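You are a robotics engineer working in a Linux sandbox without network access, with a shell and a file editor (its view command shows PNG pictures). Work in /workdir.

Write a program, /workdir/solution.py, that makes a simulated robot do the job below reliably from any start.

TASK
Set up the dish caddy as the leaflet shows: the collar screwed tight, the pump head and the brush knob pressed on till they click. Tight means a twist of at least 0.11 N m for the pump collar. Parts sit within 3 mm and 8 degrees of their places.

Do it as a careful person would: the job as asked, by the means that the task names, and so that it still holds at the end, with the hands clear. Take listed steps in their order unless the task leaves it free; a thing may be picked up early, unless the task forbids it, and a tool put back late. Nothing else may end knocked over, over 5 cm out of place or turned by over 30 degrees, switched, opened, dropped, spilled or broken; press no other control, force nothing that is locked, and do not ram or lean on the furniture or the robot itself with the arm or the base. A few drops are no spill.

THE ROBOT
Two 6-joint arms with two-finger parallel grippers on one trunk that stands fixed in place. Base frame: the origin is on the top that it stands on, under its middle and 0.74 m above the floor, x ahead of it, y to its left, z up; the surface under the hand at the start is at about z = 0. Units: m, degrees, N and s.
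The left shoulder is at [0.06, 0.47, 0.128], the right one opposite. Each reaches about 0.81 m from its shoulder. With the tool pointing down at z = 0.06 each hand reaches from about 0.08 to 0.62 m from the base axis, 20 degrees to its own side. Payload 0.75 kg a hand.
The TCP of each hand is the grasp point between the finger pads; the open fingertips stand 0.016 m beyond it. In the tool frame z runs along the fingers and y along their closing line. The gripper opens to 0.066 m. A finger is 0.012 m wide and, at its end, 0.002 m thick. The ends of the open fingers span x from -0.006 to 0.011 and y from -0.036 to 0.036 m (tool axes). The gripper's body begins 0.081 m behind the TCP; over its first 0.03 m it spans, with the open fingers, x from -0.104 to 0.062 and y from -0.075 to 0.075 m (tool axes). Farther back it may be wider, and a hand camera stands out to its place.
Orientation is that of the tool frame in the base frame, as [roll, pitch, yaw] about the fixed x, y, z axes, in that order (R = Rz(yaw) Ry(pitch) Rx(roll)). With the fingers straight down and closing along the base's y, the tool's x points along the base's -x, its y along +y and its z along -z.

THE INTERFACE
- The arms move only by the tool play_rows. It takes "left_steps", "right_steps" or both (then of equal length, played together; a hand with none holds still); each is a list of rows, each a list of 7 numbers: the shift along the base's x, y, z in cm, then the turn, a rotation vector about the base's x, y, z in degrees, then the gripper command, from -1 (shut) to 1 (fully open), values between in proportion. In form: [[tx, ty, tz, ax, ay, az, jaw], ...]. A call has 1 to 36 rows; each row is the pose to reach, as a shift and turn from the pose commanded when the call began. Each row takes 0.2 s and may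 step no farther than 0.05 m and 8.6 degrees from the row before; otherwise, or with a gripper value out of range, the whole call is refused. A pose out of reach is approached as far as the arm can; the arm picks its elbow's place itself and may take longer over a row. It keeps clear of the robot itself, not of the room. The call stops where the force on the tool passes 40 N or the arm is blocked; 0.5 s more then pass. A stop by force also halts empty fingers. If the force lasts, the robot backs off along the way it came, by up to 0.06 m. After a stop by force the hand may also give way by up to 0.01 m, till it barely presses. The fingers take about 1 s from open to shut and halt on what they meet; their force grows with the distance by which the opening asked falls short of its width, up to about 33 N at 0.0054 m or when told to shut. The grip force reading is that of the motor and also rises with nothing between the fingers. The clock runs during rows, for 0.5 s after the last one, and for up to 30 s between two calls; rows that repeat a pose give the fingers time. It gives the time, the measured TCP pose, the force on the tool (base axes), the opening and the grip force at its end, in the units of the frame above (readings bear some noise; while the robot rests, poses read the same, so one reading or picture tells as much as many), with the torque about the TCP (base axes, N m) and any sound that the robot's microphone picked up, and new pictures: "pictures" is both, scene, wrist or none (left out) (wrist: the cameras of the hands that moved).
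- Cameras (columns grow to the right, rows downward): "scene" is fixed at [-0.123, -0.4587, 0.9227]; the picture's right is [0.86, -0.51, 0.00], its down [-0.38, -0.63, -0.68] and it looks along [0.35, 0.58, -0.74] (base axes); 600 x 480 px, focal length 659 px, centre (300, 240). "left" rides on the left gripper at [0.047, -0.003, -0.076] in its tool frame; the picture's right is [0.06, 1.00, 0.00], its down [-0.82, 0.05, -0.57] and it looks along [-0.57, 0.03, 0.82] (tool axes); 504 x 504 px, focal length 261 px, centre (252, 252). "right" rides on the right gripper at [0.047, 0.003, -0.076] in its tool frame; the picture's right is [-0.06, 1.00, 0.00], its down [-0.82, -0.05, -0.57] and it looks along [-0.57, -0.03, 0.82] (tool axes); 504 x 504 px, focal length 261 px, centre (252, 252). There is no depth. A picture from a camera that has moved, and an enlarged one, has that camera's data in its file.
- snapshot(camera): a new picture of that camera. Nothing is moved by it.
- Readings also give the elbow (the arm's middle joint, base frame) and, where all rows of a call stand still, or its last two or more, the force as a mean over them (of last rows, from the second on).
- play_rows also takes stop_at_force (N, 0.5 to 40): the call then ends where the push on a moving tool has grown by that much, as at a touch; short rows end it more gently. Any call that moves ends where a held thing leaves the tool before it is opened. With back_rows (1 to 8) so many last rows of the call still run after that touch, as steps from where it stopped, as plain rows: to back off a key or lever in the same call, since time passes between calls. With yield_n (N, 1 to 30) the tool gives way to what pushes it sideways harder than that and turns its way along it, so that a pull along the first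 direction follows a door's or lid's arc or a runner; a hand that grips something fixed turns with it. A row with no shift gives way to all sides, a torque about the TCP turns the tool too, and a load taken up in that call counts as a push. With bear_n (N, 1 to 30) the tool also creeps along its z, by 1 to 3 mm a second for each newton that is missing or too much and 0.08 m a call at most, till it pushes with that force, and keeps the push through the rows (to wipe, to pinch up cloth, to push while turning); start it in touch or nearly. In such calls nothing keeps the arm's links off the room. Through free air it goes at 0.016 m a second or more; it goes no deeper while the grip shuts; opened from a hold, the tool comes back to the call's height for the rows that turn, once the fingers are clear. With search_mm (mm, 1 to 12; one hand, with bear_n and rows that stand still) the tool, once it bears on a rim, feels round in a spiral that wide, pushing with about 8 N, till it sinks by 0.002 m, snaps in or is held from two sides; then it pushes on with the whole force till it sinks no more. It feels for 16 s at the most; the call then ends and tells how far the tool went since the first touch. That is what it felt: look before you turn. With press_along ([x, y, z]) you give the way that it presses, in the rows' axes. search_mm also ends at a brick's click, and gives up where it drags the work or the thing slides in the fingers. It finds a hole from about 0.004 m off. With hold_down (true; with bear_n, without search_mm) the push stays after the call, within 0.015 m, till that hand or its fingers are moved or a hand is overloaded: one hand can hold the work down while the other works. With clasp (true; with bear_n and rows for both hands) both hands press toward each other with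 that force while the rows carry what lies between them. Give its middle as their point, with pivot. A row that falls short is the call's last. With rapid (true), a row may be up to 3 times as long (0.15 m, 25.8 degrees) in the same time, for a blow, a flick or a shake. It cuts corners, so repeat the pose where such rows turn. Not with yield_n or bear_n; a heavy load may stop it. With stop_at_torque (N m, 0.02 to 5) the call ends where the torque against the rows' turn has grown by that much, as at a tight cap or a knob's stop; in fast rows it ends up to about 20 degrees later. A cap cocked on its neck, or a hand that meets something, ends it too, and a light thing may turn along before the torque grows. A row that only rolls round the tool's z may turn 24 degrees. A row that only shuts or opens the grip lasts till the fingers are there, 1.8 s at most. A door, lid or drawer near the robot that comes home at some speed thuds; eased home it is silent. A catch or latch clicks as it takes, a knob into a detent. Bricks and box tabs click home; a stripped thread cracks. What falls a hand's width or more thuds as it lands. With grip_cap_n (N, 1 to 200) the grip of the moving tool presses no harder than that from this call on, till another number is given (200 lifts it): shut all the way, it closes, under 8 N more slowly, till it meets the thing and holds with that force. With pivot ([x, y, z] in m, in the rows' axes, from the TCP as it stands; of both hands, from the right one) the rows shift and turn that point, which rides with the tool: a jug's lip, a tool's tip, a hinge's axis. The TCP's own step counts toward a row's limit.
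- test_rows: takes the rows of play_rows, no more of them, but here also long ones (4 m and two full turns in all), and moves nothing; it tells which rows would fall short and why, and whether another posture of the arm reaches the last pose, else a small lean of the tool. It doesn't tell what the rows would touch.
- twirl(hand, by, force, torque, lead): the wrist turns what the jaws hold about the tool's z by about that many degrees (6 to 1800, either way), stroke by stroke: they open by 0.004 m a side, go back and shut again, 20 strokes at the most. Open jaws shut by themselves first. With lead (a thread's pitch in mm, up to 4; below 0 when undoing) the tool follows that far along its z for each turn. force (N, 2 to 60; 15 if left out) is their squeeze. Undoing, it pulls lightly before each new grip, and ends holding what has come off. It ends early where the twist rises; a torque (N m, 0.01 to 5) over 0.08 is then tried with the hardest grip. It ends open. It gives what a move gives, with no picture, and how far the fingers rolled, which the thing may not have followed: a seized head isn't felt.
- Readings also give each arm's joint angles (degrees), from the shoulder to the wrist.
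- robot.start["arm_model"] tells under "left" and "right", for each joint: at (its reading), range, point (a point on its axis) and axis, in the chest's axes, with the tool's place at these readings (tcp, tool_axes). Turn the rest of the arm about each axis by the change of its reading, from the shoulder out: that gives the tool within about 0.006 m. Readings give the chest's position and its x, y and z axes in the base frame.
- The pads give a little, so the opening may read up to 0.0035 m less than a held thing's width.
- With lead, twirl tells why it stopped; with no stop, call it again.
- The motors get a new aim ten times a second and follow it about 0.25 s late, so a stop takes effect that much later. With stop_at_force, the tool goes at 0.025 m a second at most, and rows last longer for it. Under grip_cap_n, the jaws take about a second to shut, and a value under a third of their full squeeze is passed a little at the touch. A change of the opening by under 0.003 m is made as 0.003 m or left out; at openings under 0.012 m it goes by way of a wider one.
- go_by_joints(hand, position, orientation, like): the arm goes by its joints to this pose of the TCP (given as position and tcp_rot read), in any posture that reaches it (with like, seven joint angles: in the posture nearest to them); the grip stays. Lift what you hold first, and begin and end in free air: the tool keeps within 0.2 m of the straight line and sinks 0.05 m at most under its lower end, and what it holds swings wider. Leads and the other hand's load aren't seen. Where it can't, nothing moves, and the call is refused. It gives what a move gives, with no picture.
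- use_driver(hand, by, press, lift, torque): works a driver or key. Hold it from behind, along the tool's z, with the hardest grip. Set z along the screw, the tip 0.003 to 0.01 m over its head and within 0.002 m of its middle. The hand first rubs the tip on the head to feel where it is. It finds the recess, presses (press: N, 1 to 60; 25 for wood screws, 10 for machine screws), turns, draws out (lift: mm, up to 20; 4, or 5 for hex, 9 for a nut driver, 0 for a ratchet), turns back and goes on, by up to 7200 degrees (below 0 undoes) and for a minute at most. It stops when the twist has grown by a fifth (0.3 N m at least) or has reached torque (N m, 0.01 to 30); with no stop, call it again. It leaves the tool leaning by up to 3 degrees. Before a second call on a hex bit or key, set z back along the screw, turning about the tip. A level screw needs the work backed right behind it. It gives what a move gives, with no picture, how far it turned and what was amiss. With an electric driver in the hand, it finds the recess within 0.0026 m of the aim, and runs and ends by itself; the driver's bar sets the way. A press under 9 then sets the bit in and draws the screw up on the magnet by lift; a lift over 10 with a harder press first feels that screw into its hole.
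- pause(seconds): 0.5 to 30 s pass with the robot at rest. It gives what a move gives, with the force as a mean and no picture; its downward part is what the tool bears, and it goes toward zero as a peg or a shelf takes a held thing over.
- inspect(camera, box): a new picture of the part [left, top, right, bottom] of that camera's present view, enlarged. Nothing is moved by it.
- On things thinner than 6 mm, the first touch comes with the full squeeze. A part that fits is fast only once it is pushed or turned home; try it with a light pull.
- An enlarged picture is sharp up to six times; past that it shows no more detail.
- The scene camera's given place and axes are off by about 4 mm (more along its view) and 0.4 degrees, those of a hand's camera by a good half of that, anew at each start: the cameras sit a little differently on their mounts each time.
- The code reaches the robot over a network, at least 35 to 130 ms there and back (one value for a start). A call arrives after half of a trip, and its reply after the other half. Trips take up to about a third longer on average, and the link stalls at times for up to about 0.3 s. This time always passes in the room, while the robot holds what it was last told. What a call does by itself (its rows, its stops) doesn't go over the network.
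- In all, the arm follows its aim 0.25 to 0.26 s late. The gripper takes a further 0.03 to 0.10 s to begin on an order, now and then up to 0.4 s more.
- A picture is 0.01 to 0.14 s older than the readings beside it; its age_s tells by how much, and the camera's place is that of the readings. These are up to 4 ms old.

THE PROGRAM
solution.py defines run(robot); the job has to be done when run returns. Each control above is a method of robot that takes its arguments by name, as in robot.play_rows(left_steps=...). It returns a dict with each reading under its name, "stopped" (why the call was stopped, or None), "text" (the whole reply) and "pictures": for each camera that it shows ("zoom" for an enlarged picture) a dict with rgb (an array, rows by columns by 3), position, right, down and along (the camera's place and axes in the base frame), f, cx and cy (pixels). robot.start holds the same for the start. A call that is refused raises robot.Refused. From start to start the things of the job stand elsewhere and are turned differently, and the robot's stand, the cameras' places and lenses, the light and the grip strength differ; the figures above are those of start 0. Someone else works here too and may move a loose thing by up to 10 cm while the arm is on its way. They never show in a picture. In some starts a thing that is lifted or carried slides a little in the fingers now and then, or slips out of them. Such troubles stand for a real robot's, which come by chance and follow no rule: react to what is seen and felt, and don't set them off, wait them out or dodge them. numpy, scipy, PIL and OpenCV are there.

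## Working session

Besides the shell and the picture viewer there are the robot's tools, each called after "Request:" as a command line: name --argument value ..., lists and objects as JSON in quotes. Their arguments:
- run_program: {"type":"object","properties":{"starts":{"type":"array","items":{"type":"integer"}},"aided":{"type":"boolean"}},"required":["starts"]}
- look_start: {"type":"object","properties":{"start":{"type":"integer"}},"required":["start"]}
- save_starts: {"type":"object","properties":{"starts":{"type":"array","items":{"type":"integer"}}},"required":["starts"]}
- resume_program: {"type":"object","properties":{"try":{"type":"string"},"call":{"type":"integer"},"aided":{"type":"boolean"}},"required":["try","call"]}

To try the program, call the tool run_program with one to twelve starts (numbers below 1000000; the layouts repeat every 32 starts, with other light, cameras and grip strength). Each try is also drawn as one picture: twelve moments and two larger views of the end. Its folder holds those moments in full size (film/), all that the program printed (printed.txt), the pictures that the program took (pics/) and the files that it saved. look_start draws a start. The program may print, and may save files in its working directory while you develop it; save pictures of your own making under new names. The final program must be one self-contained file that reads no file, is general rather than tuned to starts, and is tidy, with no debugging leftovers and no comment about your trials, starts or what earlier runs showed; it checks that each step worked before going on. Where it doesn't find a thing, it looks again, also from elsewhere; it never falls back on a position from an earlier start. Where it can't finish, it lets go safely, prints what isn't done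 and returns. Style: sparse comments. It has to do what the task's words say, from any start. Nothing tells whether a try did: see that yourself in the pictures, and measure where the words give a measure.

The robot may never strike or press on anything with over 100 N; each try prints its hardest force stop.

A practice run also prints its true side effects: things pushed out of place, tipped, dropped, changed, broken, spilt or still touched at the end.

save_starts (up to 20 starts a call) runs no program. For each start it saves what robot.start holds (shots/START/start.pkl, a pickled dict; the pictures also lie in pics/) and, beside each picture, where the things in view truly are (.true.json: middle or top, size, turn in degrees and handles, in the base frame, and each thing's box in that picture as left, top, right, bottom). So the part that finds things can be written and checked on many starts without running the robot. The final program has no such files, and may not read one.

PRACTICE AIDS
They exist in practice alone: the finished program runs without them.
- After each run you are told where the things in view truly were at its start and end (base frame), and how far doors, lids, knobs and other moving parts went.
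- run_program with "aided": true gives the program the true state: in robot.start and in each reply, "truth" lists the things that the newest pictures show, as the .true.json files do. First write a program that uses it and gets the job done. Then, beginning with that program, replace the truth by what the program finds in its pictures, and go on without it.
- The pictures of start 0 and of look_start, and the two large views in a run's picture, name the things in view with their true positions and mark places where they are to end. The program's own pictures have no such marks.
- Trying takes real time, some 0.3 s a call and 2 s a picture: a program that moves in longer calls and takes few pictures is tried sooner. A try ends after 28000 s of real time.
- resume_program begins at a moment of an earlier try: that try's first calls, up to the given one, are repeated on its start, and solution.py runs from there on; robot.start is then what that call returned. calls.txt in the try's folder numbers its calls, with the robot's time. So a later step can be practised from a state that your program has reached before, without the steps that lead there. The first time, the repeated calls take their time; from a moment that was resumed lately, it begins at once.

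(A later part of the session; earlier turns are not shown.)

```bash
cd /workdir && cat src/e_detect.py src/f_plan.py
```

```text
from d_parts import *  #dev


# --------------------------------------------------------------- detection

ABOVE = np.array([0, 0, 10.0])


class Stencil:
    """The outline and the footprint of a part in a resting pose, seen from straight above."""

    def __init__(self, part, rest, level, symmetry):
        self.part, self.rest, self.level, self.symmetry = part, rest, level, symmetry
        shape, eye = part.shape, apply(inv(rest), ABOVE)
        self.cell = 3 * MM if shape.radius > 0.08 else 1.5 * MM
        edges = shape.edges(eye)
        edges = edges[~shape.hides(edges[:, :3], eye)]
        points, along = apply(rest, edges[:, :3]), edges[:, 3:6] @ rest[:3, :3].T
        self.points, self.angles = points[:, :2], np.arctan2(along[:, 0], -along[:, 1])
        self.weights = edges[:, 6] * np.exp(-((points[:, 2] - level) / 0.008) ** 2) * np.hypot(*along[:, :2].T)
        self.reach = np.hypot(*apply(rest, shape.skin)[:, :2].T).max()
        cells = grid((0, 0), (self.reach, self.reach), self.cell, -MM).reshape(-1, 3)
        self.footprint = cells[shape.hides(apply(inv(rest), cells), eye), :2]
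        count = int(2 * np.pi * self.reach / (3 * self.cell) / symmetry) if symmetry else 1
        self.yaws = np.arange(count) * 2 * np.pi / count / max(symmetry, 1)

    def kernel(self, points, values, yaw):
        half = int(self.reach / self.cell) + 2
        x, y = np.round(points @ pose(yaw=yaw)[:2, :2].T / self.cell).astype(int).T + half
        kernel = np.zeros((2 * half + 1, 2 * half + 1), np.float32)
        np.add.at(kernel, (y, x), values)
        return kernel

    def search(self, view, centre, half, count=3):
        """The poses in this patch of the table where the part fits best."""
        cells = grid(centre, np.add(half, self.reach), self.cell, self.level)
        pixels = view.pixels(cells)
        seen = view.shows(pixels) & (np.linalg.norm(cells - view.camera.world()[:3, 3], axis=2) < view.range)
        likeness = (self.part.likeness(view.colours(pixels)) * seen).astype(np.float32)
        likely = cv2.blur(likeness, (7, 7)) > 0.4
        if not likely.any():
            return []
        border = int(2 * self.reach / self.cell)
        window = tuple(slice(max(k.min() - border, 0), k.max() + border) for k in np.nonzero(likely))
        cells, pixels, seen, likeness = cells[window], pixels[window], seen[window], likeness[window]
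        fields = edge_directions(view.sample(pixels), seen)
        best, best_yaw = np.zeros(seen.shape, np.float32), np.zeros(seen.shape)
        for yaw in self.yaws:
            angles = 2 * (self.angles + yaw)
            outline = sum(correlate(field, self.kernel(self.points, self.weights * wave(angles), yaw))
                          for field, wave in zip(fields, (np.cos, np.sin))) / self.weights.sum()
            score = outline * correlate(likeness, self.kernel(self.footprint, 1 / len(self.footprint), yaw))
            best_yaw[score > best] = yaw
            best = np.maximum(best, score)
        best *= np.all(np.abs(cells[..., :2] - centre) <= half, axis=2)
        peaks = np.argwhere((best == ndimage.maximum_filter(best, 9)) & (best > max(0.04, 0.4 * best.max())))
        peaks = sorted(map(tuple, peaks), key=lambda k: -best[k])[:count]
        return [pose((*cells[k][:2], 0), yaw=best_yaw[k]) @ self.rest for k in peaks]

    def colour_fit(self, view, T):
        flat = T @ inv(self.rest)
        pixels = view.pixels(apply(flat, np.c_[self.footprint, np.full(len(self.footprint), self.level)]))
        seen = view.shows(pixels)
        return self.part.likeness(view.colours(pixels[None])[0])[seen].sum() / max(seen.sum(), 1), seen.mean()


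def correlate(image, kernel):
    return cv2.filter2D(image, -1, kernel, borderType=cv2.BORDER_CONSTANT)


def edge_directions(image, seen):
    """Cosine and sine of twice the gradient's direction, fading out on faint edges."""
    dx, dy = (cv2.Sobel(image, -1, *order) / 8 for order in ((1, 0), (0, 1)))
    xx, yy, xy = (dx * dx).sum(axis=2), (dy * dy).sum(axis=2), (dx * dy).sum(axis=2)
    scale = cv2.erode(seen.astype(np.float32), np.ones((3, 3))) / (xx + yy + 80)
    return [cv2.GaussianBlur(field * scale, (0, 0), 0.7) for field in (xx - yy, 2 * xy)]


STANDING = {name: Stencil(part, np.eye(4), part.face, part.symmetry) for name, part in PARTS.items()}


def judge(view, thing, stencil, others=(), freedom=spread(4, 2, 0.5, 6)):
    """Fit a supposed thing to the picture; returns how well it agrees and how much of it shows."""
    colour, seen = stencil.colour_fit(view, thing.world())
    if seen < 0.3:
        return 0.0, 0.0
    edges = visible_edges(view, thing, others)
    if len(edges) < 12:
        return 0.0, 0.0
    size = view.f * 0.004 / np.linalg.norm(thing.world()[:3, 3] - view.camera.world()[:3, 3])
    match, = refine([(view, thing, edges)], {thing: (thing.T, freedom)}, (size + 1.5, size / 2 + 1.5, 2))
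    return match.support() / edges[:, 6].sum() * np.sqrt(stencil.colour_fit(view, thing.world())[0]), seen
from e_detect import *  #dev
from b_arm import *  #dev


# ---------------------------------------------------------------- planning

BODY = np.array([[[-32, -75, -105], [30, 75, -72]], [[-112, -22, -135], [-60, 22, -85]],
                 [[-60, -22, -135], [-30, 22, -98]], [[30, -12, -95], [62, 12, -70]],
                 [[-32, -32, -240], [32, 32, -100]]]) * MM
FINGER = np.array([[-72, -22, 24, 26], [-45, -28, 28, 26], [-15, -16, 17, 15.5], [16.5, -3, 9.5, 2.2]]) * MM
PAD = np.array([2.0, 0, 11.5]) * MM


def box_distance(*beyond):
    beyond = np.stack(beyond)
    return np.linalg.norm(np.maximum(beyond, 0), axis=0) + np.minimum(beyond.max(axis=0), 0)


def gripper_distance(points, opening, fingers=True):
    x, y, z = points[..., 0], np.abs(points[..., 1]), points[..., 2]
    distances = [box_distance(np.maximum(a[0] - x, x - b[0]), y - b[1], np.maximum(a[2] - z, z - b[2]))
                 for a, b in BODY]
    if fingers:
        back, front, thick = (np.interp(z, FINGER[:, 0], FINGER[:, k]) for k in (1, 2, 3))
        y = y - opening / 2
        distances.append(box_distance(np.maximum(back - x, x - front), np.maximum(-y, y - thick),
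                                      np.maximum(FINGER[0, 0] - z, z - FINGER[-1, 0])))
    return np.min(distances, axis=0)


def gripper_corners(opening):
    corners = [corner for box in BODY for corner in itertools.product(*box.T)]
    return np.array(corners + [(x, side * (opening / 2 + thick), z) for z, back, front, thick in FINGER
                               for x in (back, front) for side in (1, -1)])


def carry(poses, points):
    return points @ np.swapaxes(poses[:, :3, :3], 1, 2) + poses[:, None, :3, 3]


def clearance(poses, opening, obstacles, held=None):
    """The gap around the gripper, and what it holds, at each of these tool poses."""
    corners = gripper_corners(opening)
    if held:
        corners = np.vstack([corners, apply(held.T, held.shape.skin)])
    corners, inverses = carry(poses, corners), np.linalg.inv(poses)
    gap = np.full(len(poses), 1.0)
    for thing in obstacles:
        T = thing.world()
        if np.linalg.norm(poses[:, :2, 3] - T[:2, 3], axis=1).min() < 0.22 + thing.shape.radius:
            skin = carry(inverses, apply(T, thing.shape.skin))
            gap = np.min([gap, thing.shape.distance(apply(inv(T), corners)).min(axis=1),
                          gripper_distance(skin, opening).min(axis=1)], axis=0)
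            if held:
                gap = np.minimum(gap, held.shape.distance(apply(inv(held.T), skin)).min(axis=1))
    return np.minimum(gap, 8 * corners[..., 2].min(axis=1))


def fixture(position, *lofts):
    frame = Frame(pose(position))
    frame.shape = Shape(*lofts, step=5)
    return frame


def robot_fixtures(arms):
    trunk = fixture((0, 0, 0), Loft(ring(0, 52), ring(45, 52), ring(60, 35), ring(200, 20), ring(450, 20)))
    base = Loft(ring(0, 100), ring(22, 100), ring(24, 58), ring(170, 58))
    return [trunk] + [fixture((*arm.shoulder[:2], 0), base) for arm in arms]


def grasp_pose(tip, yaw, lean, pad=PAD):
    """The tool in a part's frame, with the fingertips at that height on its axis."""
    height = tip + FINGER[-1, 0] - pad[2] + 4 * MM * abs(np.sin(lean))
    return pose((0, 0, height), yaw=yaw) @ pose(rotation=turn((0, -lean, 0))) @ DOWN @ pose(-pad)


def lowest(arm, T):
    points = gripper_corners(arm.opening)
    if arm.held:
        points = np.vstack([points, apply(arm.held.T, arm.held.shape.skin)])
    return apply(T, points)[:, 2].min()


def lifted(arm, T, level):
    """Joints for this pose raised to a level, drawn in or leant where the arm is too short."""
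    T = up(T, max(level - lowest(arm, T), 0))
    out = unit((T[:3, 3] - arm.shoulder) * (1, 1, 0))
    for inward, lean in sorted(itertools.product(np.arange(0, 0.2, 0.01), np.arange(0, 31, 5) * DEG),
                               key=lambda option: option[0] + 0.15 * option[1]):
        q = arm.joints(pose(T[:3, 3] - out * inward, turn(np.cross(out, (0, 0, lean))) @ T[:3, :3]))
        if arm.allows(q):
            return q
    return None


def route(arm, target, obstacles, floor):
    """Stations in joint space on the lowest clear way to the target."""
    goal, best = arm.joints(target), (-np.inf, None)
    if not arm.allows(goal):
        raise Trouble("out of reach")
    for level in np.arange(floor, 0.33, 0.02):
        rise, fall = lifted(arm, arm.tool(arm.q), level), lifted(arm, target, level)
        if rise is None or fall is None:
            continue
        shares = np.linspace(0, 1, int(arm.length(rise, fall) / 0.015) + 2)
        poses = np.array([arm.tool(rise + (fall - rise) * share) for share in shares])
        gap = clearance(poses, arm.opening, obstacles, arm.held).min()
        if gap > best[0]:
            best = gap, (rise, fall, goal)
        if gap > 0.02:
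            break
    if best[0] < 0.003:
        raise Trouble("no clear way")
    return best[1]


def posture_costs(arm, stages, obstacles):
    """How poor each option is, given as stages of (tool poses, opening) that it passes through."""
    cost = np.zeros(len(stages[0][0]))
    for poses, opening in stages:
        q = arm.joints(poses)
        room = np.nan_to_num(np.minimum(q - arm.LOW, arm.HIGH - q).min(axis=1))
        fine = (room > 2 * DEG) & np.isfinite(cost)
        gap = np.zeros(len(poses))
        if fine.any():
            gap[fine] = clearance(poses[fine], opening, obstacles)
        worst = 3 * np.exp(-room.clip(0) / (8 * DEG)) + 6 * np.exp(-gap.clip(0) / 0.008)
        cost = np.where(gap > 0, np.maximum(cost, worst), np.inf)
    return cost + 0.15 * np.abs(np.nan_to_num(q[:, 5]))


def up(poses, height):
    return pose((0, 0, height)) @ poses


def back(poses, distance):
    return poses @ pose((0, 0, -distance))
```

```bash
cd /workdir && cat src/g_scene.py src/h_job.py dev/hooks.py
```

```text
from f_plan import *  #dev


# ------------------------------------------------------------------- scene

WORK_AREA = (0.24, 0.2), (0.3, 0.4)
SURVEY = ((-10, 0.16, 0.3, -10), (-20, 0.19, 0.36, 0), (-40, 0.16, 0.3, -10),
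          (-60, 0.39, 0.3, -10), (-60, 0.43, 0.3, 10), (-80, 0.35, 0.3, -10))
HAND_PLAY = spread(0.8, 0.8, 0.2, 0.2)
ON_TABLE = spread(2, 0.3, 0.05, 2)
IN_HAND = spread(1.5, 1.5, 1.5, 1.5)
CONVINCING = 0.4


class Scene:
    """Where the things are, as far as the pictures have shown."""

    def __init__(self, robot):
        self.robot = robot
        self.left, self.right = self.arms = Arm(robot, "left"), Arm(robot, "right")
        self.fixtures = robot_fixtures(self.arms)
        self.things = {}

    def obstacles(self, *but):
        return self.fixtures + [thing for thing in self.things.values() if thing not in but]

    def picture(self, arm):
        arm.play([arm.aim], pictures="wrist")
        return View(arm.reply["pictures"][arm.side], Frame(arm.mount, arm.hand), arm.width)

    def go(self, arm, target, floor=0.15):
        arm.hand.T = np.eye(4)
        arm.travel(*route(arm, target, self.obstacles(arm.held), floor))

    def station(self, arm, bearing, radius, height, lean, roll=0):
        """A tool pose by its bearing from the shoulder; the right arm's is mirrored."""
        above = pose(arm.shoulder * (1, 1, 0), yaw=bearing * DEG * np.sign(arm.shoulder[1]))
        return above @ pose((radius, 0, height), turn((0, -lean * DEG, 0))) @ DOWN @ pose(yaw=roll * DEG)

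    def park(self, arm):
        self.go(arm, self.station(arm, 0, 0.27, 0.3, 0), 0.27)

    def measure_mount(self, arm):
        pictures = []
        for opening in (0.012, 0.035, OPEN):
            arm.grip(opening, pictures="wrist")
            pictures.append((arm.reply["pictures"][arm.side], arm.width))
        arm.mount = find_mount(pictures, inv(arm.links(arm.q)[-1]) @ placement(pictures[-1][0]))

    def candidates(self, name, views, centre, half, stencil=None):
        """Supposed places of a thing with their marks, the best first."""
        stencil, found = stencil or STANDING[name], []
        others = [thing for thing in self.things.values() if thing.name != name]
        for view in views:
            for T in stencil.search(view, centre, half):
                thing = Thing(name, T)
                mark, seen = judge(view, thing, stencil, others)
                found.append((mark * min(1.0, 0.25 + seen), thing, view))
        return sorted(found, key=lambda entry: -entry[0])

    def sightings(self, view, things):
        pairs = [(thing, visible_edges(view, thing, self.things.values())) for thing in things]
        return [(view, thing, edges) for thing, edges in pairs if len(edges) > 8]

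    def anchor(self, view):
        """Set a view's hand so that the caddy shows where it is known to be."""
        caddy, hand = self.things["caddy"], view.camera.parent
        for mark, seen, _ in self.candidates("caddy", [view], caddy.T[:2, 3], (0.06, 0.06)):
            if mark > 0.2 and abs(wrap(yaw_of(seen.T) - yaw_of(caddy.T))) < 20 * DEG:
                hand.T = inv(hand.parent.world()) @ caddy.T @ inv(seen.T) @ hand.world()
                match, = refine(self.sightings(view, [caddy]), {hand: (hand.T, spread(10, 10, 3, 3))}, (6, 4, 3, 2))
                if match.support() > 0.55 * len(match.weight) > 50:
                    return match
        hand.T = np.eye(4)
        return None

    def priors(self, arm, views, things):
        priors = {arm: (np.zeros(18), arm.ERROR_SPREAD)}
        priors.update({view.camera.parent: (np.eye(4), HAND_PLAY / 2) for view in views})
        priors.update({thing: (pose((*thing.T[:2, 3], 0), yaw=yaw_of(thing.T)), spread(30, 0.01, 0.01, 10))
                       for thing in things})
        return priors

    def gauge(self, arm, views, free):
        """Calibrate the arm on the caddy, as seen in these views."""
        used, matches = [], []
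        for view in views:
            match = self.anchor(view)
            if match:
                used.append(view)
                matches.append(match)
                solve(matches, self.priors(arm, used, free), 30, 2)
                solve(matches, self.priors(arm, used, free), 1.5, 2)
        return used

    def view_from(self, arm, target):
        self.go(arm, target, 0.2)
        return self.picture(arm)

    def survey(self):
        arm = self.left
        self.park(self.right)
        self.go(arm, self.station(arm, *SURVEY[0]), 0.27)
        self.measure_mount(arm)
        views = [self.view_from(arm, self.station(arm, *place)) for place in SURVEY]
        mark, caddy, first = self.candidates("caddy", views, *WORK_AREA)[0]
        self.things["caddy"] = caddy
        caddy.T = pose((*caddy.T[:2, 3], 0), yaw=yaw_of(caddy.T))
        gauged = [first] + [view for view in views if view is not first]
        bearing = np.arctan2(*(caddy.T[:3, 3] - arm.shoulder)[1::-1])
        for roll, height in ((-120, 0.22), (100, 0.19)):
            gauged.append(self.view_from(arm, pose((*caddy.T[:2, 3], height), yaw=bearing) @ DOWN @ pose(yaw=roll * DEG)))
        self.gauge(arm, gauged, [caddy])
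        self.identify([name for name in PARTS if name not in ("caddy", "pump")], gauged)
        loose = list(self.things.values())
        holder = self.things["holder"]
        self.things["pump"] = pump = Thing("pump", pose((0, 0, 8 * MM)), holder)
        priors = self.priors(arm, gauged, loose)
        priors[pump] = pump.T, spread(1, 0.2, 1.5, 1)
        sightings = [entry for view in gauged for entry in self.sightings(view, self.things.values())]
        refine(sightings, priors, (5, 4, 3, 2, 2))

    def identify(self, names, views):
        """Give each name the place that most views agree on, and no place to two things."""
        ranked = []
        for name in names:
            found = self.candidates(name, views, *WORK_AREA)
            for mark, thing, _ in found[:5]:
                marks = [(mark, 1.0)]
                for view in views:
                    if np.linalg.norm(view.camera.world()[:3, 3] - thing.T[:3, 3]) < view.range:
                        marks.append(self.opinion(view, thing))
                marks, seen = np.array(marks).T
                ranked.append(((mark + marks @ seen / seen.sum()) / 2, thing))
        for mark, thing in sorted(ranked, key=lambda entry: -entry[0]):
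            taken = any(other.shape.distance(apply(inv(other.world()), thing.T[:3, 3] + (0, 0, 0.01))) < 0.012
                        for other in self.things.values())
            if thing.name not in self.things and not taken and mark > 0.3:
                self.things[thing.name] = thing
                print("found", thing.name, round(mark, 2))  #dev

    def opinion(self, view, thing):
        trial = Thing(thing.name, thing.T)
        mark, seen = judge(view, trial, STANDING[thing.name], self.things.values())
        if thing.name in ("holder", "brush"):
            pump, shown = judge(view, Thing("pump", up(trial.T, 8 * MM)), STANDING["pump"], [trial])
            if shown:
                mark += (pump - 0.3) * (0.6 if thing.name == "holder" else -0.6)
        return mark, seen

    def look(self, arm, loose=(), reaches=(6, 4, 3, 2)):
        """Take a picture and fit the hand and the things in view; loose gives extra freedom to some."""
        view = self.picture(arm)
        return view, self.fit(arm, view, dict(loose), reaches)

    def fit(self, arm, view, loose, reaches):
        near = [thing for thing in self.things.values()
                if np.linalg.norm(thing.world()[:2, 3] - arm.hand.world()[:2, 3]) < 0.16]
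        sightings = self.sightings(view, near)
        priors = {arm.hand: (np.eye(4), HAND_PLAY)}
        for _, thing, _ in sightings:
            usual = IN_HAND if thing is arm.held else spread(0.2, 0.1, 0.2, 0.3) if thing.parent else ON_TABLE
            priors[thing] = thing.T, loose.get(thing, usual)
        refine(sightings, priors, reaches[:-1])
        sightings = self.sightings(view, near)
        matches = refine(sightings, priors, reaches[-1:] * 2)
        marks = {thing: match.support() / edges[:, 6].sum() for match, (_, thing, edges) in zip(matches, sightings)}
        dev_look(self, arm, view, marks)  #dev
        return marks
from g_scene import *  #dev


# --------------------------------------------------------------------- job

class Step:
    """One step of the leaflet; lengths in mm.

    The part goes to seat (x, z) on its base and is engaged over the last depth.
    It is gripped across width with the fingertips at height tip, at one of yaws.
    """

    def __init__(self, name, base, seat, depth, tip, width, force, yaws=range(0, 360, 15), leans=36):
        self.name, self.base, self.seat = name, base, pose((seat[0] * MM, 0, seat[1] * MM))
        self.depth, self.tip, self.width, self.force = depth * MM, tip * MM, width * MM, force
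        self.yaws, self.leans = np.array(yaws) * DEG, np.arange(-leans, leans + 1, 6) * DEG
        self.wide, self.ajar = min(self.width + 0.024, OPEN), self.width + 0.007
        self.hover = SHAPES[name].height - self.tip + 0.03


STEPS = (
    Step("bottle", "caddy", (-64, 6), 28, 58, 50, 33, (0, 90, 180, 270)),
    Step("pump", "bottle", (0, 13), 90, 95, 12, 25, leans=24),
    Step("collar", "pump", (0, 86), 34, 3, 32.5, 20, leans=0),
    Step("head", "pump", (0, 110), 10, 3, 21, 33, (70, 90, 110, 250, 270, 290), leans=24),
    Step("cup", "caddy", (4, 20), 14, 17, 54, 15),
    Step("brush", "cup", (0, 3), 23, 26, 44, 20),
    Step("knob", "brush", (0, 36.5), 9, 7, 34, 33),
    Step("basket", "caddy", (68, 6), 28, 32, 38, 15, (90, 270)),
    Step("sponge", "basket", (0, 3), 43, 50, 28, 8, (90, 270)),
)


class Job(Scene):

    def seat(self, step):
        T = self.things[step.base].world() @ step.seat
        if step.name == "head":
            T = T @ pose(yaw=wrap(yaw_of(self.things["caddy"].world()) - yaw_of(T)))
        return T

    def plan(self, arm, step):
        """The best grasp, and the turn of the part on its seat that goes with it."""
        thing, seat = self.things[step.name], self.seat(step)
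        pad = PAD * (step.name != "collar", 1, 1)
        grasps = np.array([grasp_pose(step.tip, yaw, lean, pad) for yaw in step.yaws for lean in step.leans])
        taking, giving = thing.world() @ grasps, seat @ grasps
        lift = 0.05 if step.name == "pump" else 0.02
        take = posture_costs(arm, [(taking, step.wide), (back(taking, step.hover / 2), step.wide),
                                   (back(taking, step.hover), step.wide), (up(taking, lift), step.width)],
                             self.obstacles(thing))
        give = posture_costs(arm, [(giving, step.ajar), (back(giving, step.hover), step.ajar),
                                   (up(giving, step.depth + 0.02), step.width)], self.obstacles(thing))
        shape = len(step.yaws), len(step.leans)
        cost = take.reshape(shape)[:, None] + give.reshape(shape) + (step.leans / (24 * DEG)) ** 2
        turns = step.yaws[:, None] - step.yaws
        if thing.part.symmetry:
            cost[np.abs(wrap(turns, 2 * np.pi / thing.part.symmetry)) > DEG] = np.inf
        i, j, k = np.unravel_index(cost.argmin(), cost.shape)
        print("plan", step.name, np.round([cost.min(), step.yaws[i] / DEG, step.yaws[j] / DEG, step.leans[k] / DEG], 1))  #dev
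        return cost.min(), grasps[i * shape[1] + k], -turns[i, j]

    def pick(self, arm, step):
        thing = self.things[step.name]
        cost, grasp, spin = self.plan(arm, step)
        if not np.isfinite(cost):
            raise Trouble("no grasp")
        arm.opening = step.wide
        self.go(arm, back(thing.world() @ grasp, step.hover))
        view, marks = self.look(arm, reaches=(8, 6, 4, 3, 2))
        if marks.get(thing, 0) < CONVINCING:
            raise Trouble("not there")
        target = thing.world() @ grasp
        arm.move(back(target, step.hover - 0.02), within=1.5 * MM)
        arm.move(target, within=MM)
        dev_note("at grasp", arm.miss(target) / MM)  #dev
        arm.grip(0, grip_cap_n=step.force)
        arm.grip(0)
        dev_note("gripped", arm.width / MM, arm.reply[arm.side + "_grasp_force"])  #dev
        thing.attach(arm.hand)
        arm.held = thing
        self.look(arm, reaches=(8, 6, 4, 3, 2))
        dev_note("in hand", untwist(grasp @ thing.T) / spread(1, 1, 1, 1))  #dev
        arm.move(up(arm.hand.world(), 0.05 if step.name == "pump" else 0.02))
        return spin

    def lined_up(self, arm, step, height):
        """The tool pose that has the held part this far above its seat."""
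        thing, seat = arm.held, self.seat(step)
        spin = yaw_of(inv(seat) @ thing.world())
        if thing.part.symmetry:
            spin -= wrap(spin, 2 * np.pi / thing.part.symmetry)
        return seat @ pose((0, 0, height), yaw=spin) @ inv(thing.T)

    def place(self, arm, step, spin):
        thing, height = arm.held, step.depth + 0.008
        self.go(arm, self.seat(step) @ pose((0, 0, height + 0.008), yaw=spin) @ inv(thing.T), 0.03)
        for _ in range(3):
            self.look(arm)
            target, foot = self.lined_up(arm, step, height), thing.T[:3, 3]
            off = arm.miss(target, foot)
            arm.move(target, within=0.6 * MM, point=foot)
            dev_note("offer", off / MM, arm.miss(target, foot) / MM)  #dev
            if np.hypot(*off[:2]) < MM:
                break
        for height in [step.depth - 0.003, *np.arange(step.depth - 0.008, 0.003, -0.008), 0, -0.003, -0.006]:
            target = self.lined_up(arm, step, height)
            stopped = arm.follow(arm.line(target, 0.006))
            off = arm.miss(target, foot)
            dev_note("down", height / MM, off / MM, np.array(arm.reply[arm.side + "_force"]), stopped)  #dev
            if off[2] > 0.003 or stopped:
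                break
        self.look(arm)
        dev_finish(self, arm, step)  #dev
        arm.follow([arm.q])
        thing.attach(self.things[step.base])
        arm.held = None
        arm.grip(step.ajar, grip_cap_n=200)
        arm.move(back(arm.hand.world(), step.hover))
        self.look(arm, {thing: spread(1, 2, 1.5, 1.5)})
        dev_note("seated", step.name, untwist(inv(self.seat(step)) @ thing.world()) / spread(1, 1, 1, 1))  #dev


def run(robot):
    robot = dev_wrap(robot)  #dev
    job = Job(robot)
    DEV_JOB.append(job)  #dev
    job.survey()
    dev_survey(job)  #dev
    for step in STEPS:
        try:
            job.place(job.left, step, job.pick(job.left, step))
        except Trouble as trouble:
            print("TROUBLE", step.name, trouble)
            if job.left.held:
                break
    dev_save(job)  #dev
import pickle, time, traceback
np.set_printoptions(precision=1, suppress=True, linewidth=200)
import builtins
def print(*a):
    with open('dev.txt', 'a') as f: builtins.print(*a, file=f)
DEV = dict(calls=[], looks=[], n=0, states={})
DEV_JOB = []
TRUE_NAME = {'stoneware caddy':'caddy','amber soap bottle':'bottle','soap pump':'pump','drip cup':'cup','pot brush':'brush','sponge basket':'basket','dry orange sponge':'sponge','pump collar':'collar','pump head':'head','brush knob':'knob','wooden pump holder':'holder'}
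def dev_strip(r):
    r = dict(r)
    r['pictures'] = {k: {a: b for a, b in p.items() if a != 'rgb'} for k, p in r.get('pictures', {}).items()}
    return r
class DevRobot:
    def __init__(s, robot):
        s.r, s.start, s.Refused = robot, robot.start, robot.Refused
        DEV['calls'].append(('start', {}, dev_strip(robot.start)))
    def __getattr__(s, name):
        def call(**kw):
            if DEV_JOB: DEV['states'][DEV['n']] = dev_state(DEV_JOB[0])
            DEV['n'] += 1
            r = getattr(s.r, name)(**kw)
            DEV['calls'].append((name, kw, dev_strip(r)))
            if r.get('stopped'): print(DEV['n'], 'STOPPED', r['stopped'][:200])
            for k in r:
                if 'sound' in k or 'heard' in k: print(DEV['n'], 'SOUND', k, r[k])
            return r
        return call
def dev_wrap(robot): return DevRobot(robot)
def dev_note(*a): print(DEV['n'], *[round(x, 1) if isinstance(x, float) else x for x in a if x is not None])
def dev_sound(arm): return None
def dev_truth(reply):
    out = {}
    for t in reply.get('truth', []):
        if t['name'] in TRUE_NAME: out[TRUE_NAME[t['name']]] = t
    return out
def dev_look(job, arm, view, marks):
    tr = dev_truth(arm.reply)
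    DEV['looks'].append(dict(n=DEV['n'], side=arm.side, cam=view.camera.world(), mount=arm.mount, hand=arm.hand.world(), res=arm.hand.T, width=arm.width, held=arm.held and arm.held.name, things={n: t.world() for n, t in job.things.items()}, marks={t.name: m for t, m in marks.items()}, truth=tr, q=arm.q, error=arm.error))
    o = ''
    if arm.held and arm.held.name in tr and 'caddy' in tr and job.things['caddy'] in marks and arm.held.name != 'head':
        h, c = arm.held, job.things['caddy']
        est = apply(h.world(), np.array([0, 0, tr[h.name]['size'][2] / 2])) - c.world()[:3, 3]
        o = f"held err {(est - tr[h.name]['centre'] + (*tr['caddy']['centre'][:2], 0)) / MM} tilt {tilt_of(h.world()) / DEG:.1f}/{tr[h.name]['tilt']}"
    print(DEV['n'], 'look', ' '.join(f'{t.name}:{m:.2f}' for t, m in marks.items()), untwist(arm.hand.T) / spread(1, 1, 1, 1), o)
def dev_survey(job):
    tr = dev_truth(job.robot.start)
    print('error', job.left.error / np.r_[[DEG] * 6, spread(1, 1, 1, 1), spread(1, 1, 1, 1)], 'cpu', round(time.process_time()))
    print(' '.join(f"{n}{(t.world()[:2, 3] - tr[n]['centre'][:2]) / MM}" for n, t in job.things.items() if n in tr))
def dev_save(job):
    print('cpu', round(time.process_time()), 'calls', DEV['n'], 'time', job.left.reply['time_s'])
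    pickle.dump(DEV, open('log.pkl', 'wb'))
def dev_finish(job, arm, step):
    pass

def dev_state(job):
    def pn(t): return None if t.parent is None else getattr(t.parent, 'name', 'hand')
    arms = [dict(error=a.error, sag=a.sag, aim=a.aim, opening=a.opening, mount=a.mount, res=a.hand.T, held=a.held and a.held.name) for a in job.arms]
    return dict(arms=arms, things={n: (t.T, pn(t)) for n, t in job.things.items()}, extra={k: getattr(job, k) for k in ('done',) if hasattr(job, k)}, fix=[f.T for f in job.fixtures])
def dev_restore(robot):
    import base64
    start, st, n = pickle.loads(base64.b64decode(RESUME))
    robot = dev_wrap(robot); now = robot.start; robot.start = {**start, **now}; DEV['n'] = n
    job = Job(robot); DEV_JOB.append(job)
    job.things = {n: Thing(n, T) for n, (T, p) in st['things'].items()}
    for n, (T, p) in st['things'].items(): job.things[n].parent = job.things.get(p)
    for k, v in st['extra'].items(): setattr(job, k, v)
    for f, T in zip(job.fixtures, st['fix']): f.T = T
    for a, d in zip(job.arms, st['arms']):
        a.error, a.sag, a.aim, a.opening, a.mount, a.hand.T = (d[k] for k in ('error', 'sag', 'aim', 'opening', 'mount', 'res'))
        a.held = job.things.get(d['held']); a.read(robot.start)
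    return job
def brief(r, names):
    tr = dev_truth(r)
    return ' '.join(f"{n}:{np.array(tr[n]['centre']) * 1e3},{tr[n]['yaw']:.0f},t{tr[n]['tilt']}" for n in names if n in tr)
```

```bash
cd /workdir && cat dev/x_fin.py dev/mont.py dev/lay.py dev/ld.py; ls runs; ls runs/011_start2; cat runs/011_start2/dev.txt | head -120; cat shots/2/*scene*.true.json 2>/dev/null | head -c 3000; ls shots/2 shots/2/pics
```

```text
def dev_finish(job, arm, step):
    robot = job.robot
    if step.name == 'collar':
        axis = arm.held.world(); axis = pose(axis[:3, 3])
        for stroke in range(3):
            T0 = arm.hand.world(); z0 = T0[2, 3]; a = 0
            while arm.q[5] < 150 * DEG:
                path = [arm.joints(up(axis @ pose(yaw=-(a + d) * DEG) @ inv(axis) @ T0, -(1.5 + (a + d) / 120) * MM) @ inv(arm.hand.T)) for d in range(3, 16, 3)]
                a += 15
                arm.follow(path, **({'pictures': 'wrist'} if a % 60 == 0 else {})); r = arm.reply
                print(DEV['n'], a, 'lag %.2f tz %.2f dz %.1f Fz %.0f' % ((path[-1][5] - arm.q[5]) / DEG, r['left_torque'][2], (arm.hand.world()[2, 3] - z0) / MM, r['left_force'][2]), r.get('heard', ''), brief(r, ['collar', 'caddy']) if a % 60 == 0 or abs(r['left_torque'][2]) > .1 else '')
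                if abs(r['left_torque'][2]) > .15: DEV['hi'] = DEV.get('hi', 0) + 1
                if DEV.get('hi', 0) > 3: raise SystemError('done')
            arm.follow([arm.q]); arm.grip(step.ajar)
            T = arm.hand.world(); n = int((arm.q[5] / DEG + 150) / 6)
            arm.free_move([arm.joints(axis @ pose(yaw=6 * d * DEG) @ inv(axis) @ T @ inv(arm.hand.T)) for d in range(1, n)])
            arm.grip(0); arm.grip(0)
import sys
from PIL import Image, ImageDraw
def mont(files,out,cols=2,scale=1.0,label=True):
    ims=[Image.open(f).convert('RGB') if isinstance(f,str) else Image.fromarray(f) for f in files]
    ims=[im.resize((int(im.width*scale),int(im.height*scale)),Image.LANCZOS) for im in ims]
    w=max(i.width for i in ims);h=max(i.height for i in ims)
    rows=(len(ims)+cols-1)//cols
    M=Image.new('RGB',(w*cols,h*rows))
    for k,im in enumerate(ims):
        M.paste(im,((k%cols)*w,(k//cols)*h))
        if label and isinstance(files[k],str):
            ImageDraw.Draw(M).text(((k%cols)*w+2,(k//cols)*h+2),'/'.join(files[k].split('/')[-3:]),fill=(255,255,0))
    M.save(out)
if __name__=='__main__':
    mont(sys.argv[4:],sys.argv[1],int(sys.argv[2]),float(sys.argv[3]))
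import json,glob,numpy as np,pickle
from dims2 import NAME
def things(s):
    d={}
    for f in glob.glob(f'../shots/{s}/pics/*.true.json'):
        for t in json.load(open(f))['things']: d[t['name']]=t
    return d
if __name__=='__main__':
  A=[things(s) for s in range(32)]
  names=sorted({n for d in A for n in d})
  for n in names:
    L=[d[n] for d in A if n in d];c=np.array([t.get('centre',t.get('middle',[0,0,0])) for t in L])
    if n not in NAME and c[:,1].max()>-.35 and c[:,1].min()<.75: print(n,len(L),c.min(0),c.max(0),L[0].get('size'),min(t.get('yaw',0) for t in L),max(t.get('yaw',0) for t in L))
  for s,d in enumerate(A):
    lf=[t for n,t in d.items() if 'caddy leaflet' in n];o=f'{s} '
    if lf:
        lf=lf[0];a=np.radians(lf['yaw']);
        x,n=max((t['centre'][0],NAME[n]) for n,t in d.items() if n in NAME)
        o+=f"leaf {lf['centre'][:2]} {lf['yaw']} foot {lf['centre'][0]-.0965:.3f} maxx {n} {x}"
    sh=[t for n,t in d.items() if 'shaft' in n or 'cone' in n]
    for t in sh[:1]: o+=' shaft %s %.3f'%min(((NAME[n],np.hypot(*np.subtract(u['centre'],t['centre'])[:2])) for n,u in d.items() if n in NAME),key=lambda a:a[1])
    o+=' far '+' '.join(f"{NAME[n]}:{np.hypot(u['centre'][0]-.06,u['centre'][1]-.47):.2f}/{np.hypot(u['centre'][0]-.06,u['centre'][1]+.47):.2f}" for n,u in d.items() if n in NAME and np.hypot(u['centre'][0]-.06,u['centre'][1]-.47)>.56)
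    print(o)
from dims2 import *
from b_arm import *
from c_vision import *
import pickle
np.set_printoptions(precision=2,suppress=True,linewidth=220)
def reading(r,h): return pose(r[h+'_position'],Rotation.from_euler('xyz',r[h+'_tcp_rot'],degrees=True).as_matrix())
def load(s,h='left'):
    L=pickle.load(open(f'../runs/006_start{s}/log.pkl','rb'));st=L[0][1]
    A=Arm(type('R',(),dict(start=st)),h)
    nom=inv(reading(st,h))@placement(st['pictures'][h])
    A.mount=find_mount([(e[3]['pictures'][h],e[3][h+'_gripper_width']) for e in L[1:] if e[0]=='jaw' and e[1]==h and not e[3]['stopped']],nom)
    views=[]
    for e in L[1:]:
        r=e[3]
        if e[1]!=h or r.get('stopped'): continue
        if e[0]=='zoom': v=View(r['pictures']['zoom'],views[-1].camera,.066)
        elif e[0] in('survey','hover','jaw'):
            A.read(r);A.hand.T=np.eye(4);v=View(r['pictures'][h],Frame(A.mount,A.hand),A.width)
        else: continue
        v.tag=e[0];views.append(v)
    return st,A,views,nom
if __name__=='__main__':
    M=pickle.load(open('../tmp/mount.pkl','rb'))
    for s in(0,1,2,7,13):
        st,A,V,nom=load(s);print(untwist(inv(A.mount)@inv(inv(nom)@twist(M[s,'left'])))*1e3,untwist(inv(nom)@A.mount)*1e3)
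001_start0
004_start0
004_start32
005_start5
006_start0
006_start1
006_start13
006_start2
006_start7
007_start2
008_start2
009_start2
009_start3
010_start2
011_start2
calls.txt
dev.txt
film
film.png
log.pkl
pics
printed.txt
solution.py
found holder 0.81
found head 0.75
found collar 0.73
found cup 0.72
found knob 0.71
found basket 0.62
found sponge 0.61
found brush 0.61
found bottle 0.53
error [ 0.3  0.2  0.4  1.9  0.5 -1.2 -0.1 -0.1  1.6  0.  -0.2  0.  -0.3 -0.  -0.   0.1 -0.1 -0. ] cpu 24
caddy[-0.2  6.4] holder[-2.6  6. ] head[-1.8 -7.8] collar[-4.8  6.6] cup[-0.5  2.8] knob[1.8 5.6] basket[0.9 3.5] sponge[2.6 5.9] brush[2.7 4.8] bottle[2.1 4.5] pump[-2.5  5.7]
plan bottle [  0.4 270.    0.    0. ]
25 look head:0.69 knob:0.86 basket:0.86 brush:0.81 bottle:0.74 [-0.2  0.4 -0.   0.2  0.2  0. ] 
28 at grasp [0.3 0.3 0.6]
30 gripped 49.0 32.9
31 look knob:0.84 basket:0.84 brush:0.76 bottle:0.69 [-0.1  0.1  0.9  0.2  0.1  0. ] 
31 in hand [ 0.4  0.4 -0.1  0.1 -0.1  0.1]
34 look caddy:0.71 bottle:0.69 [ 0.  -0.  -0.1 -0.  -0.   0. ] held err [-0.7  0.1 -0.1] tilt 0.2/1
38 offer [-0.   1.2  9.4] [-0.3  0.   0.3]
39 look caddy:0.79 bottle:0.70 [-0.  -0.  -0.1 -0.   0.   0. ] held err [-1.5 -0.7 -0.4] tilt 0.1/0
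40 offer [0.3 0.4 0.1] [ 0.5 -0.  -0.5]
41 down 25.0 [0.6 0.6 1.6] [ 2.4 -0.3  6.4]
42 down 20.0 [0.4 0.5 0.8] [ 1.1 -1.4  6.2]
43 down 12.0 [0.6 0.4 1.2] [ 0.3 -1.9  4.6]
44 down 4.0 [0.6 0.2 0.5] [ 1.4 -0.4  5.9]
45 down 0.0 [-0.1  0.4 -0.2] [0.5 1.7 5.3]
46 down -3.0 [0.  0.3 2.6] [ 0.  -0.7 12. ]
47 down -6.0 [0.4 0.1 5.5] [ 3.9 -2.1 21.8]
48 look caddy:0.78 bottle:0.62 [-0.   0.  -0.2 -0.1  0.1 -0. ] held err [-1.3  0.2  0.2] tilt 0.2/0
52 look caddy:0.86 bottle:0.74 [ 0.  -0.   0.5  0.  -0.   0. ] 
52 seated bottle [-0.3  0.3 -0.7 -0.  -0.2 90.1]
plan pump [  3.2 345.  315.    0. ]
54 look holder:0.82 collar:0.86 bottle:0.60 pump:0.74 [ 0.4  0.7  0.6 -0.  -0.  -0. ] 
57 at grasp [-0.9  0.3 -0.5]
59 gripped 10.6 23.3
60 look holder:0.81 collar:0.79 bottle:0.55 pump:0.72 [ 0.2  1.1 -0.1 -0.1 -0.1 -0.1] 
60 in hand [ 0.1 -0.6 -0.3 -0.3  0.1  0.1]
63 look caddy:0.83 holder:0.76 head:0.80 bottle:0.68 pump:0.75 [ 0.2 -0.   0.1 -0.   0.1 -0. ] held err [-0.8  0.  -1.4] tilt 0.8/1
64 offer [ 0.6 -0.5  4.3] [-0.1  0.1 -0.8]
65 down 87.0 [-0.6 -1.1 -0.2] [12.8 -7.2  4.6]
66 down 82.0 [-0.6 -1.1  0.5] [ 5.5 -4.7  5.3]
67 down 74.0 [-0.3 -1.2  0.6] [ 1.3 -1.9  7. ]
68 down 66.0 [ 0.3 -0.1 -0.3] [ 0.5 -2.   5.9]
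69 down 58.0 [-0.1 -0.5 -1. ] [-1.7  1.   1.2]
70 down 50.0 [-0.6 -0.2 -0.1] [ 0.7 -1.8  5.7]
71 down 42.0 [-0.2 -0.4 -0.1] [ 1.  -0.9  6.6]
72 down 34.0 [ 0.3 -0.9 -0.5] [ 0.6 -1.   5.7]
73 down 26.0 [-0.3 -0.7 -0.3] [1.1 0.1 5.5]
74 down 18.0 [ 0.3  0.1 -1.1] [1.6 0.3 6.3]
75 down 10.0 [-0.1  0.3 -0.7] [ 1.8 -1.3  4.4]
76 down 0.0 [-0.   0.2 -0.3] [1.6 0.  7.9]
77 down -3.0 [ 1.  -0.8  2.1] [ 0.1 -0.8 12.1]
78 down -6.0 [ 2.2 -1.8  5. ] [ 5.2 -3.  20.7]
79 look caddy:0.74 holder:0.77 head:0.67 bottle:0.59 pump:0.60 [ 0.1 -0.   0.1 -0.1 -0.1  0. ] held err [-1.6 -0.4  0.5] tilt 0.7/0
83 look caddy:0.84 holder:0.76 head:0.73 bottle:0.69 pump:0.83 [-0.  -0.1  0.  -0.1 -0.   0. ] 
83 seated pump [  0.1  -0.9   3.1  -0.3  -1.  -30.3]
plan collar [ 2.8 15.  15.   0. ]
85 look holder:0.86 collar:0.75 [-0.1  0.2  0.3  0.   0.  -0. ] 
87 at grasp [-0.3  0.3  0.1]
89 gripped 31.6 19.2
90 look collar:0.60 [-0. -0. -0. -0. -0. -0.] 
90 in hand [ 1.3  0.2  0.2 -0.8  0.6  0. ]
93 look caddy:0.87 holder:0.75 collar:0.60 bottle:0.71 pump:0.67 [-0.1  0.1  0.1 -0.  -0.  -0. ] held err [-1.  -0.6 -0.7] tilt 2.3/2
95 offer [ 1.4 -0.7  6.9] [ 0.3 -0.2 -0.2]
96 look caddy:0.89 holder:0.72 head:0.81 collar:0.59 bottle:0.66 pump:0.87 [ 0.1 -0.  -0.1 -0.  -0.1  0. ] held err [-0.9 -0.2 -0.6] tilt 0.9/0
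97 offer [ 0.4 -0.2 -0. ] [ 0.1 -0.4 -0.1]
98 down 31.0 [-0.7  0.   0. ] [ 0.5 -0.5  6.3]
99 down 26.0 [-0.9  0.2 -0.3] [-0.2 -0.4  5.3]
100 down 18.0 [-1.2  0.3  1. ] [ 0.8 -1.3  6.2]
101 down 10.0 [-1.7  0.8  0.9] [ 0.5 -0.8  6. ]
102 down 0.0 [0.3 0.  6. ] [ 2.2 -1.4 16.3]
103 look caddy:0.86 holder:0.75 collar:0.53 bottle:0.80 pump:0.75 [ 0.  -0.  -0.4 -0.1 -0.1  0. ] held err [-0.2 -0.8 -1.1] tilt 0.9/9
104 15 lag -0.07 tz 0.01 dz -2.4 Fz 4  
105 30 lag -0.20 tz 0.06 dz -2.1 Fz -4  
106 45 lag -0.71 tz 0.03 dz -2.2 Fz -4  
107 60 lag -0.56 tz 0.00 dz -1.7 Fz -4  collar:[361. 275. 121.],-163,t8 caddy:[377. 212.  17.],-77,t0
108 75 lag -1.01 tz 0.04 dz -2.0 Fz -3  
109 90 lag -0.72 tz 0.07 dz -1.9 Fz -2  
110 105 lag -0.66 tz 0.02 dz -2.3 Fz -1  
111 120 lag -0.47 tz 0.07 dz -1.9 Fz -4  collar:[362. 276. 121.],137,t9 caddy:[377. 212.  17.],-77,t0
112 135 lag -0.14 tz 0.04 dz -1.5 Fz -1  
113 150 lag -0.15 tz 0.05 dz -0.6 Fz -6  
114 165 lag 0.03 tz 0.03 dz -0.3 Fz -4  
115 180 lag 0.14 tz 0.06 dz 0.1 Fz -1  collar:[361. 275. 123.],77,t9 caddy:[377. 212.  17.],-77,t0
116 195 lag 0.40 tz 0.05 dz 0.1 Fz 0  
123 15 lag 1.09 tz 0.10 dz -0.0 Fz 2  
124 30 lag 0.56 tz 0.07 dz -0.2 Fz 1  
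125 45 lag 0.88 tz 0.07 dz -0.3 Fz 3  
126 60 lag 0.58 tz 0.00 dz -0.3 Fz 0  collar:[363. 273. 112.],-5,t1 caddy:[377. 212.  17.],-77,t0
127 75 lag -0.03 tz 0.01 dz -0.3 Fz 4  
128 90 lag -0.24 tz 0.04 dz -0.4 Fz 2  
129 105 lag -0.42 tz 0.00 dz -0.6 Fz 5  
130 120 lag -0.36 tz 0.07 dz -0.7 Fz 0  collar:[363. 273. 112.],-67,t1 caddy:[377. 212.  17.],-77,t0
131 135 lag -0.36 tz 0.01 dz -1.0 Fz 1  
132 150 lag -1.03 tz 0.07 dz -1.5 Fz -1  
133 165 lag -0.91 tz 0.05 dz -2.0 Fz 0  
134 180 lag -0.55 tz 0.04 dz -2.2 Fz -1  collar:[363. 274. 111.],-126,t0 caddy:[377. 212.  17.],-77,t0
135 195 lag -0.55 tz 0.12 dz -1.7 Fz 1  collar:[362. 275. 111.],-141,t0 caddy:[377. 212.  17.],-77,t0
136 210 lag -0.93 tz 0.05 dz -2.3 Fz 0  
137 225 lag -0.75 tz 0.10 dz -2.5 Fz 1  
138 240 lag -0.88 tz 0.11 dz -2.4 Fz 0  collar:[363. 275. 111.],174,t1 caddy:[377. 212.  17.],-77,t0
139 255 lag -0.38 tz 0.10 dz -2.3 Fz 1  
140 270 lag -0.05 tz 0.11 dz -3.1 Fz 0  collar:[363. 275. 110.],145,t0 caddy:[377. 212.  17.],-77,t0
141 285 lag 0.19 tz 0.08 dz -2.8 Fz 1  
142 300 lag 0.11 tz 0.06 dz -2.7 Fz 0  collar:[363. 275. 110.],114,t1 caddy:[377. 212.  17.],-77,t0
149 15 lag -0.11 tz 0.03 dz 0.2 Fz 2  
150 30 lag 0.35 tz 0.07 dz 0.4 Fz -0  
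151 45 lag 0.14 tz 0.02 dz -0.2 Fz 3  
152 60 lag -0.04 tz 0.03 dz 0.3 Fz 1  collar:[365. 274. 110.],118,t1 caddy:[377. 212.  17.],-77,t0
153 75 lag -0.05 tz 0.02 dz -0.2 Fz 2  
154 90 lag -0.09 tz 0.01 dz -0.3 Fz 4  
155 105 lag -0.01 tz 0.02 dz -0.1 Fz 1  
156 120 lag -0.56 tz -0.03 dz -0.3 Fz 5  collar:[364. 273. 110.],118,t1 caddy:[377. 212.  17.],-77,t0
157 135 lag -0.71 tz -0.01 dz -0.4 Fz 3  
158 150 lag -0.69 tz 0.05 dz -0.3 Fz -1  
159 165 lag -0.92 tz 0.06 dz -0.6 Fz -0  
160 180 lag -1.50 tz 0.04 dz -0.6 Fz -1  collar:[363. 274. 110.],118,t0 caddy:[377. 212.  17.],-77,t0
161 195 lag -1.23 tz 0.06 dz -0.7 Fz -0  
162 210 lag -1.21 tz 0.09 dz -0.8 Fz 0  
163 225 lag -1.02 tz 0.14 dz -0.9 Fz 0  collar:[363. 274. 110.],118,t0 caddy:[377. 212.  17.],-77,t0
shots/2:
pics
start.pkl

shots/2/pics:
000_left.json
000_left.png
000_left.true.json
000_right.json
000_right.png
000_right.true.json
000_scene.json
000_scene.png
000_scene.true.json
```

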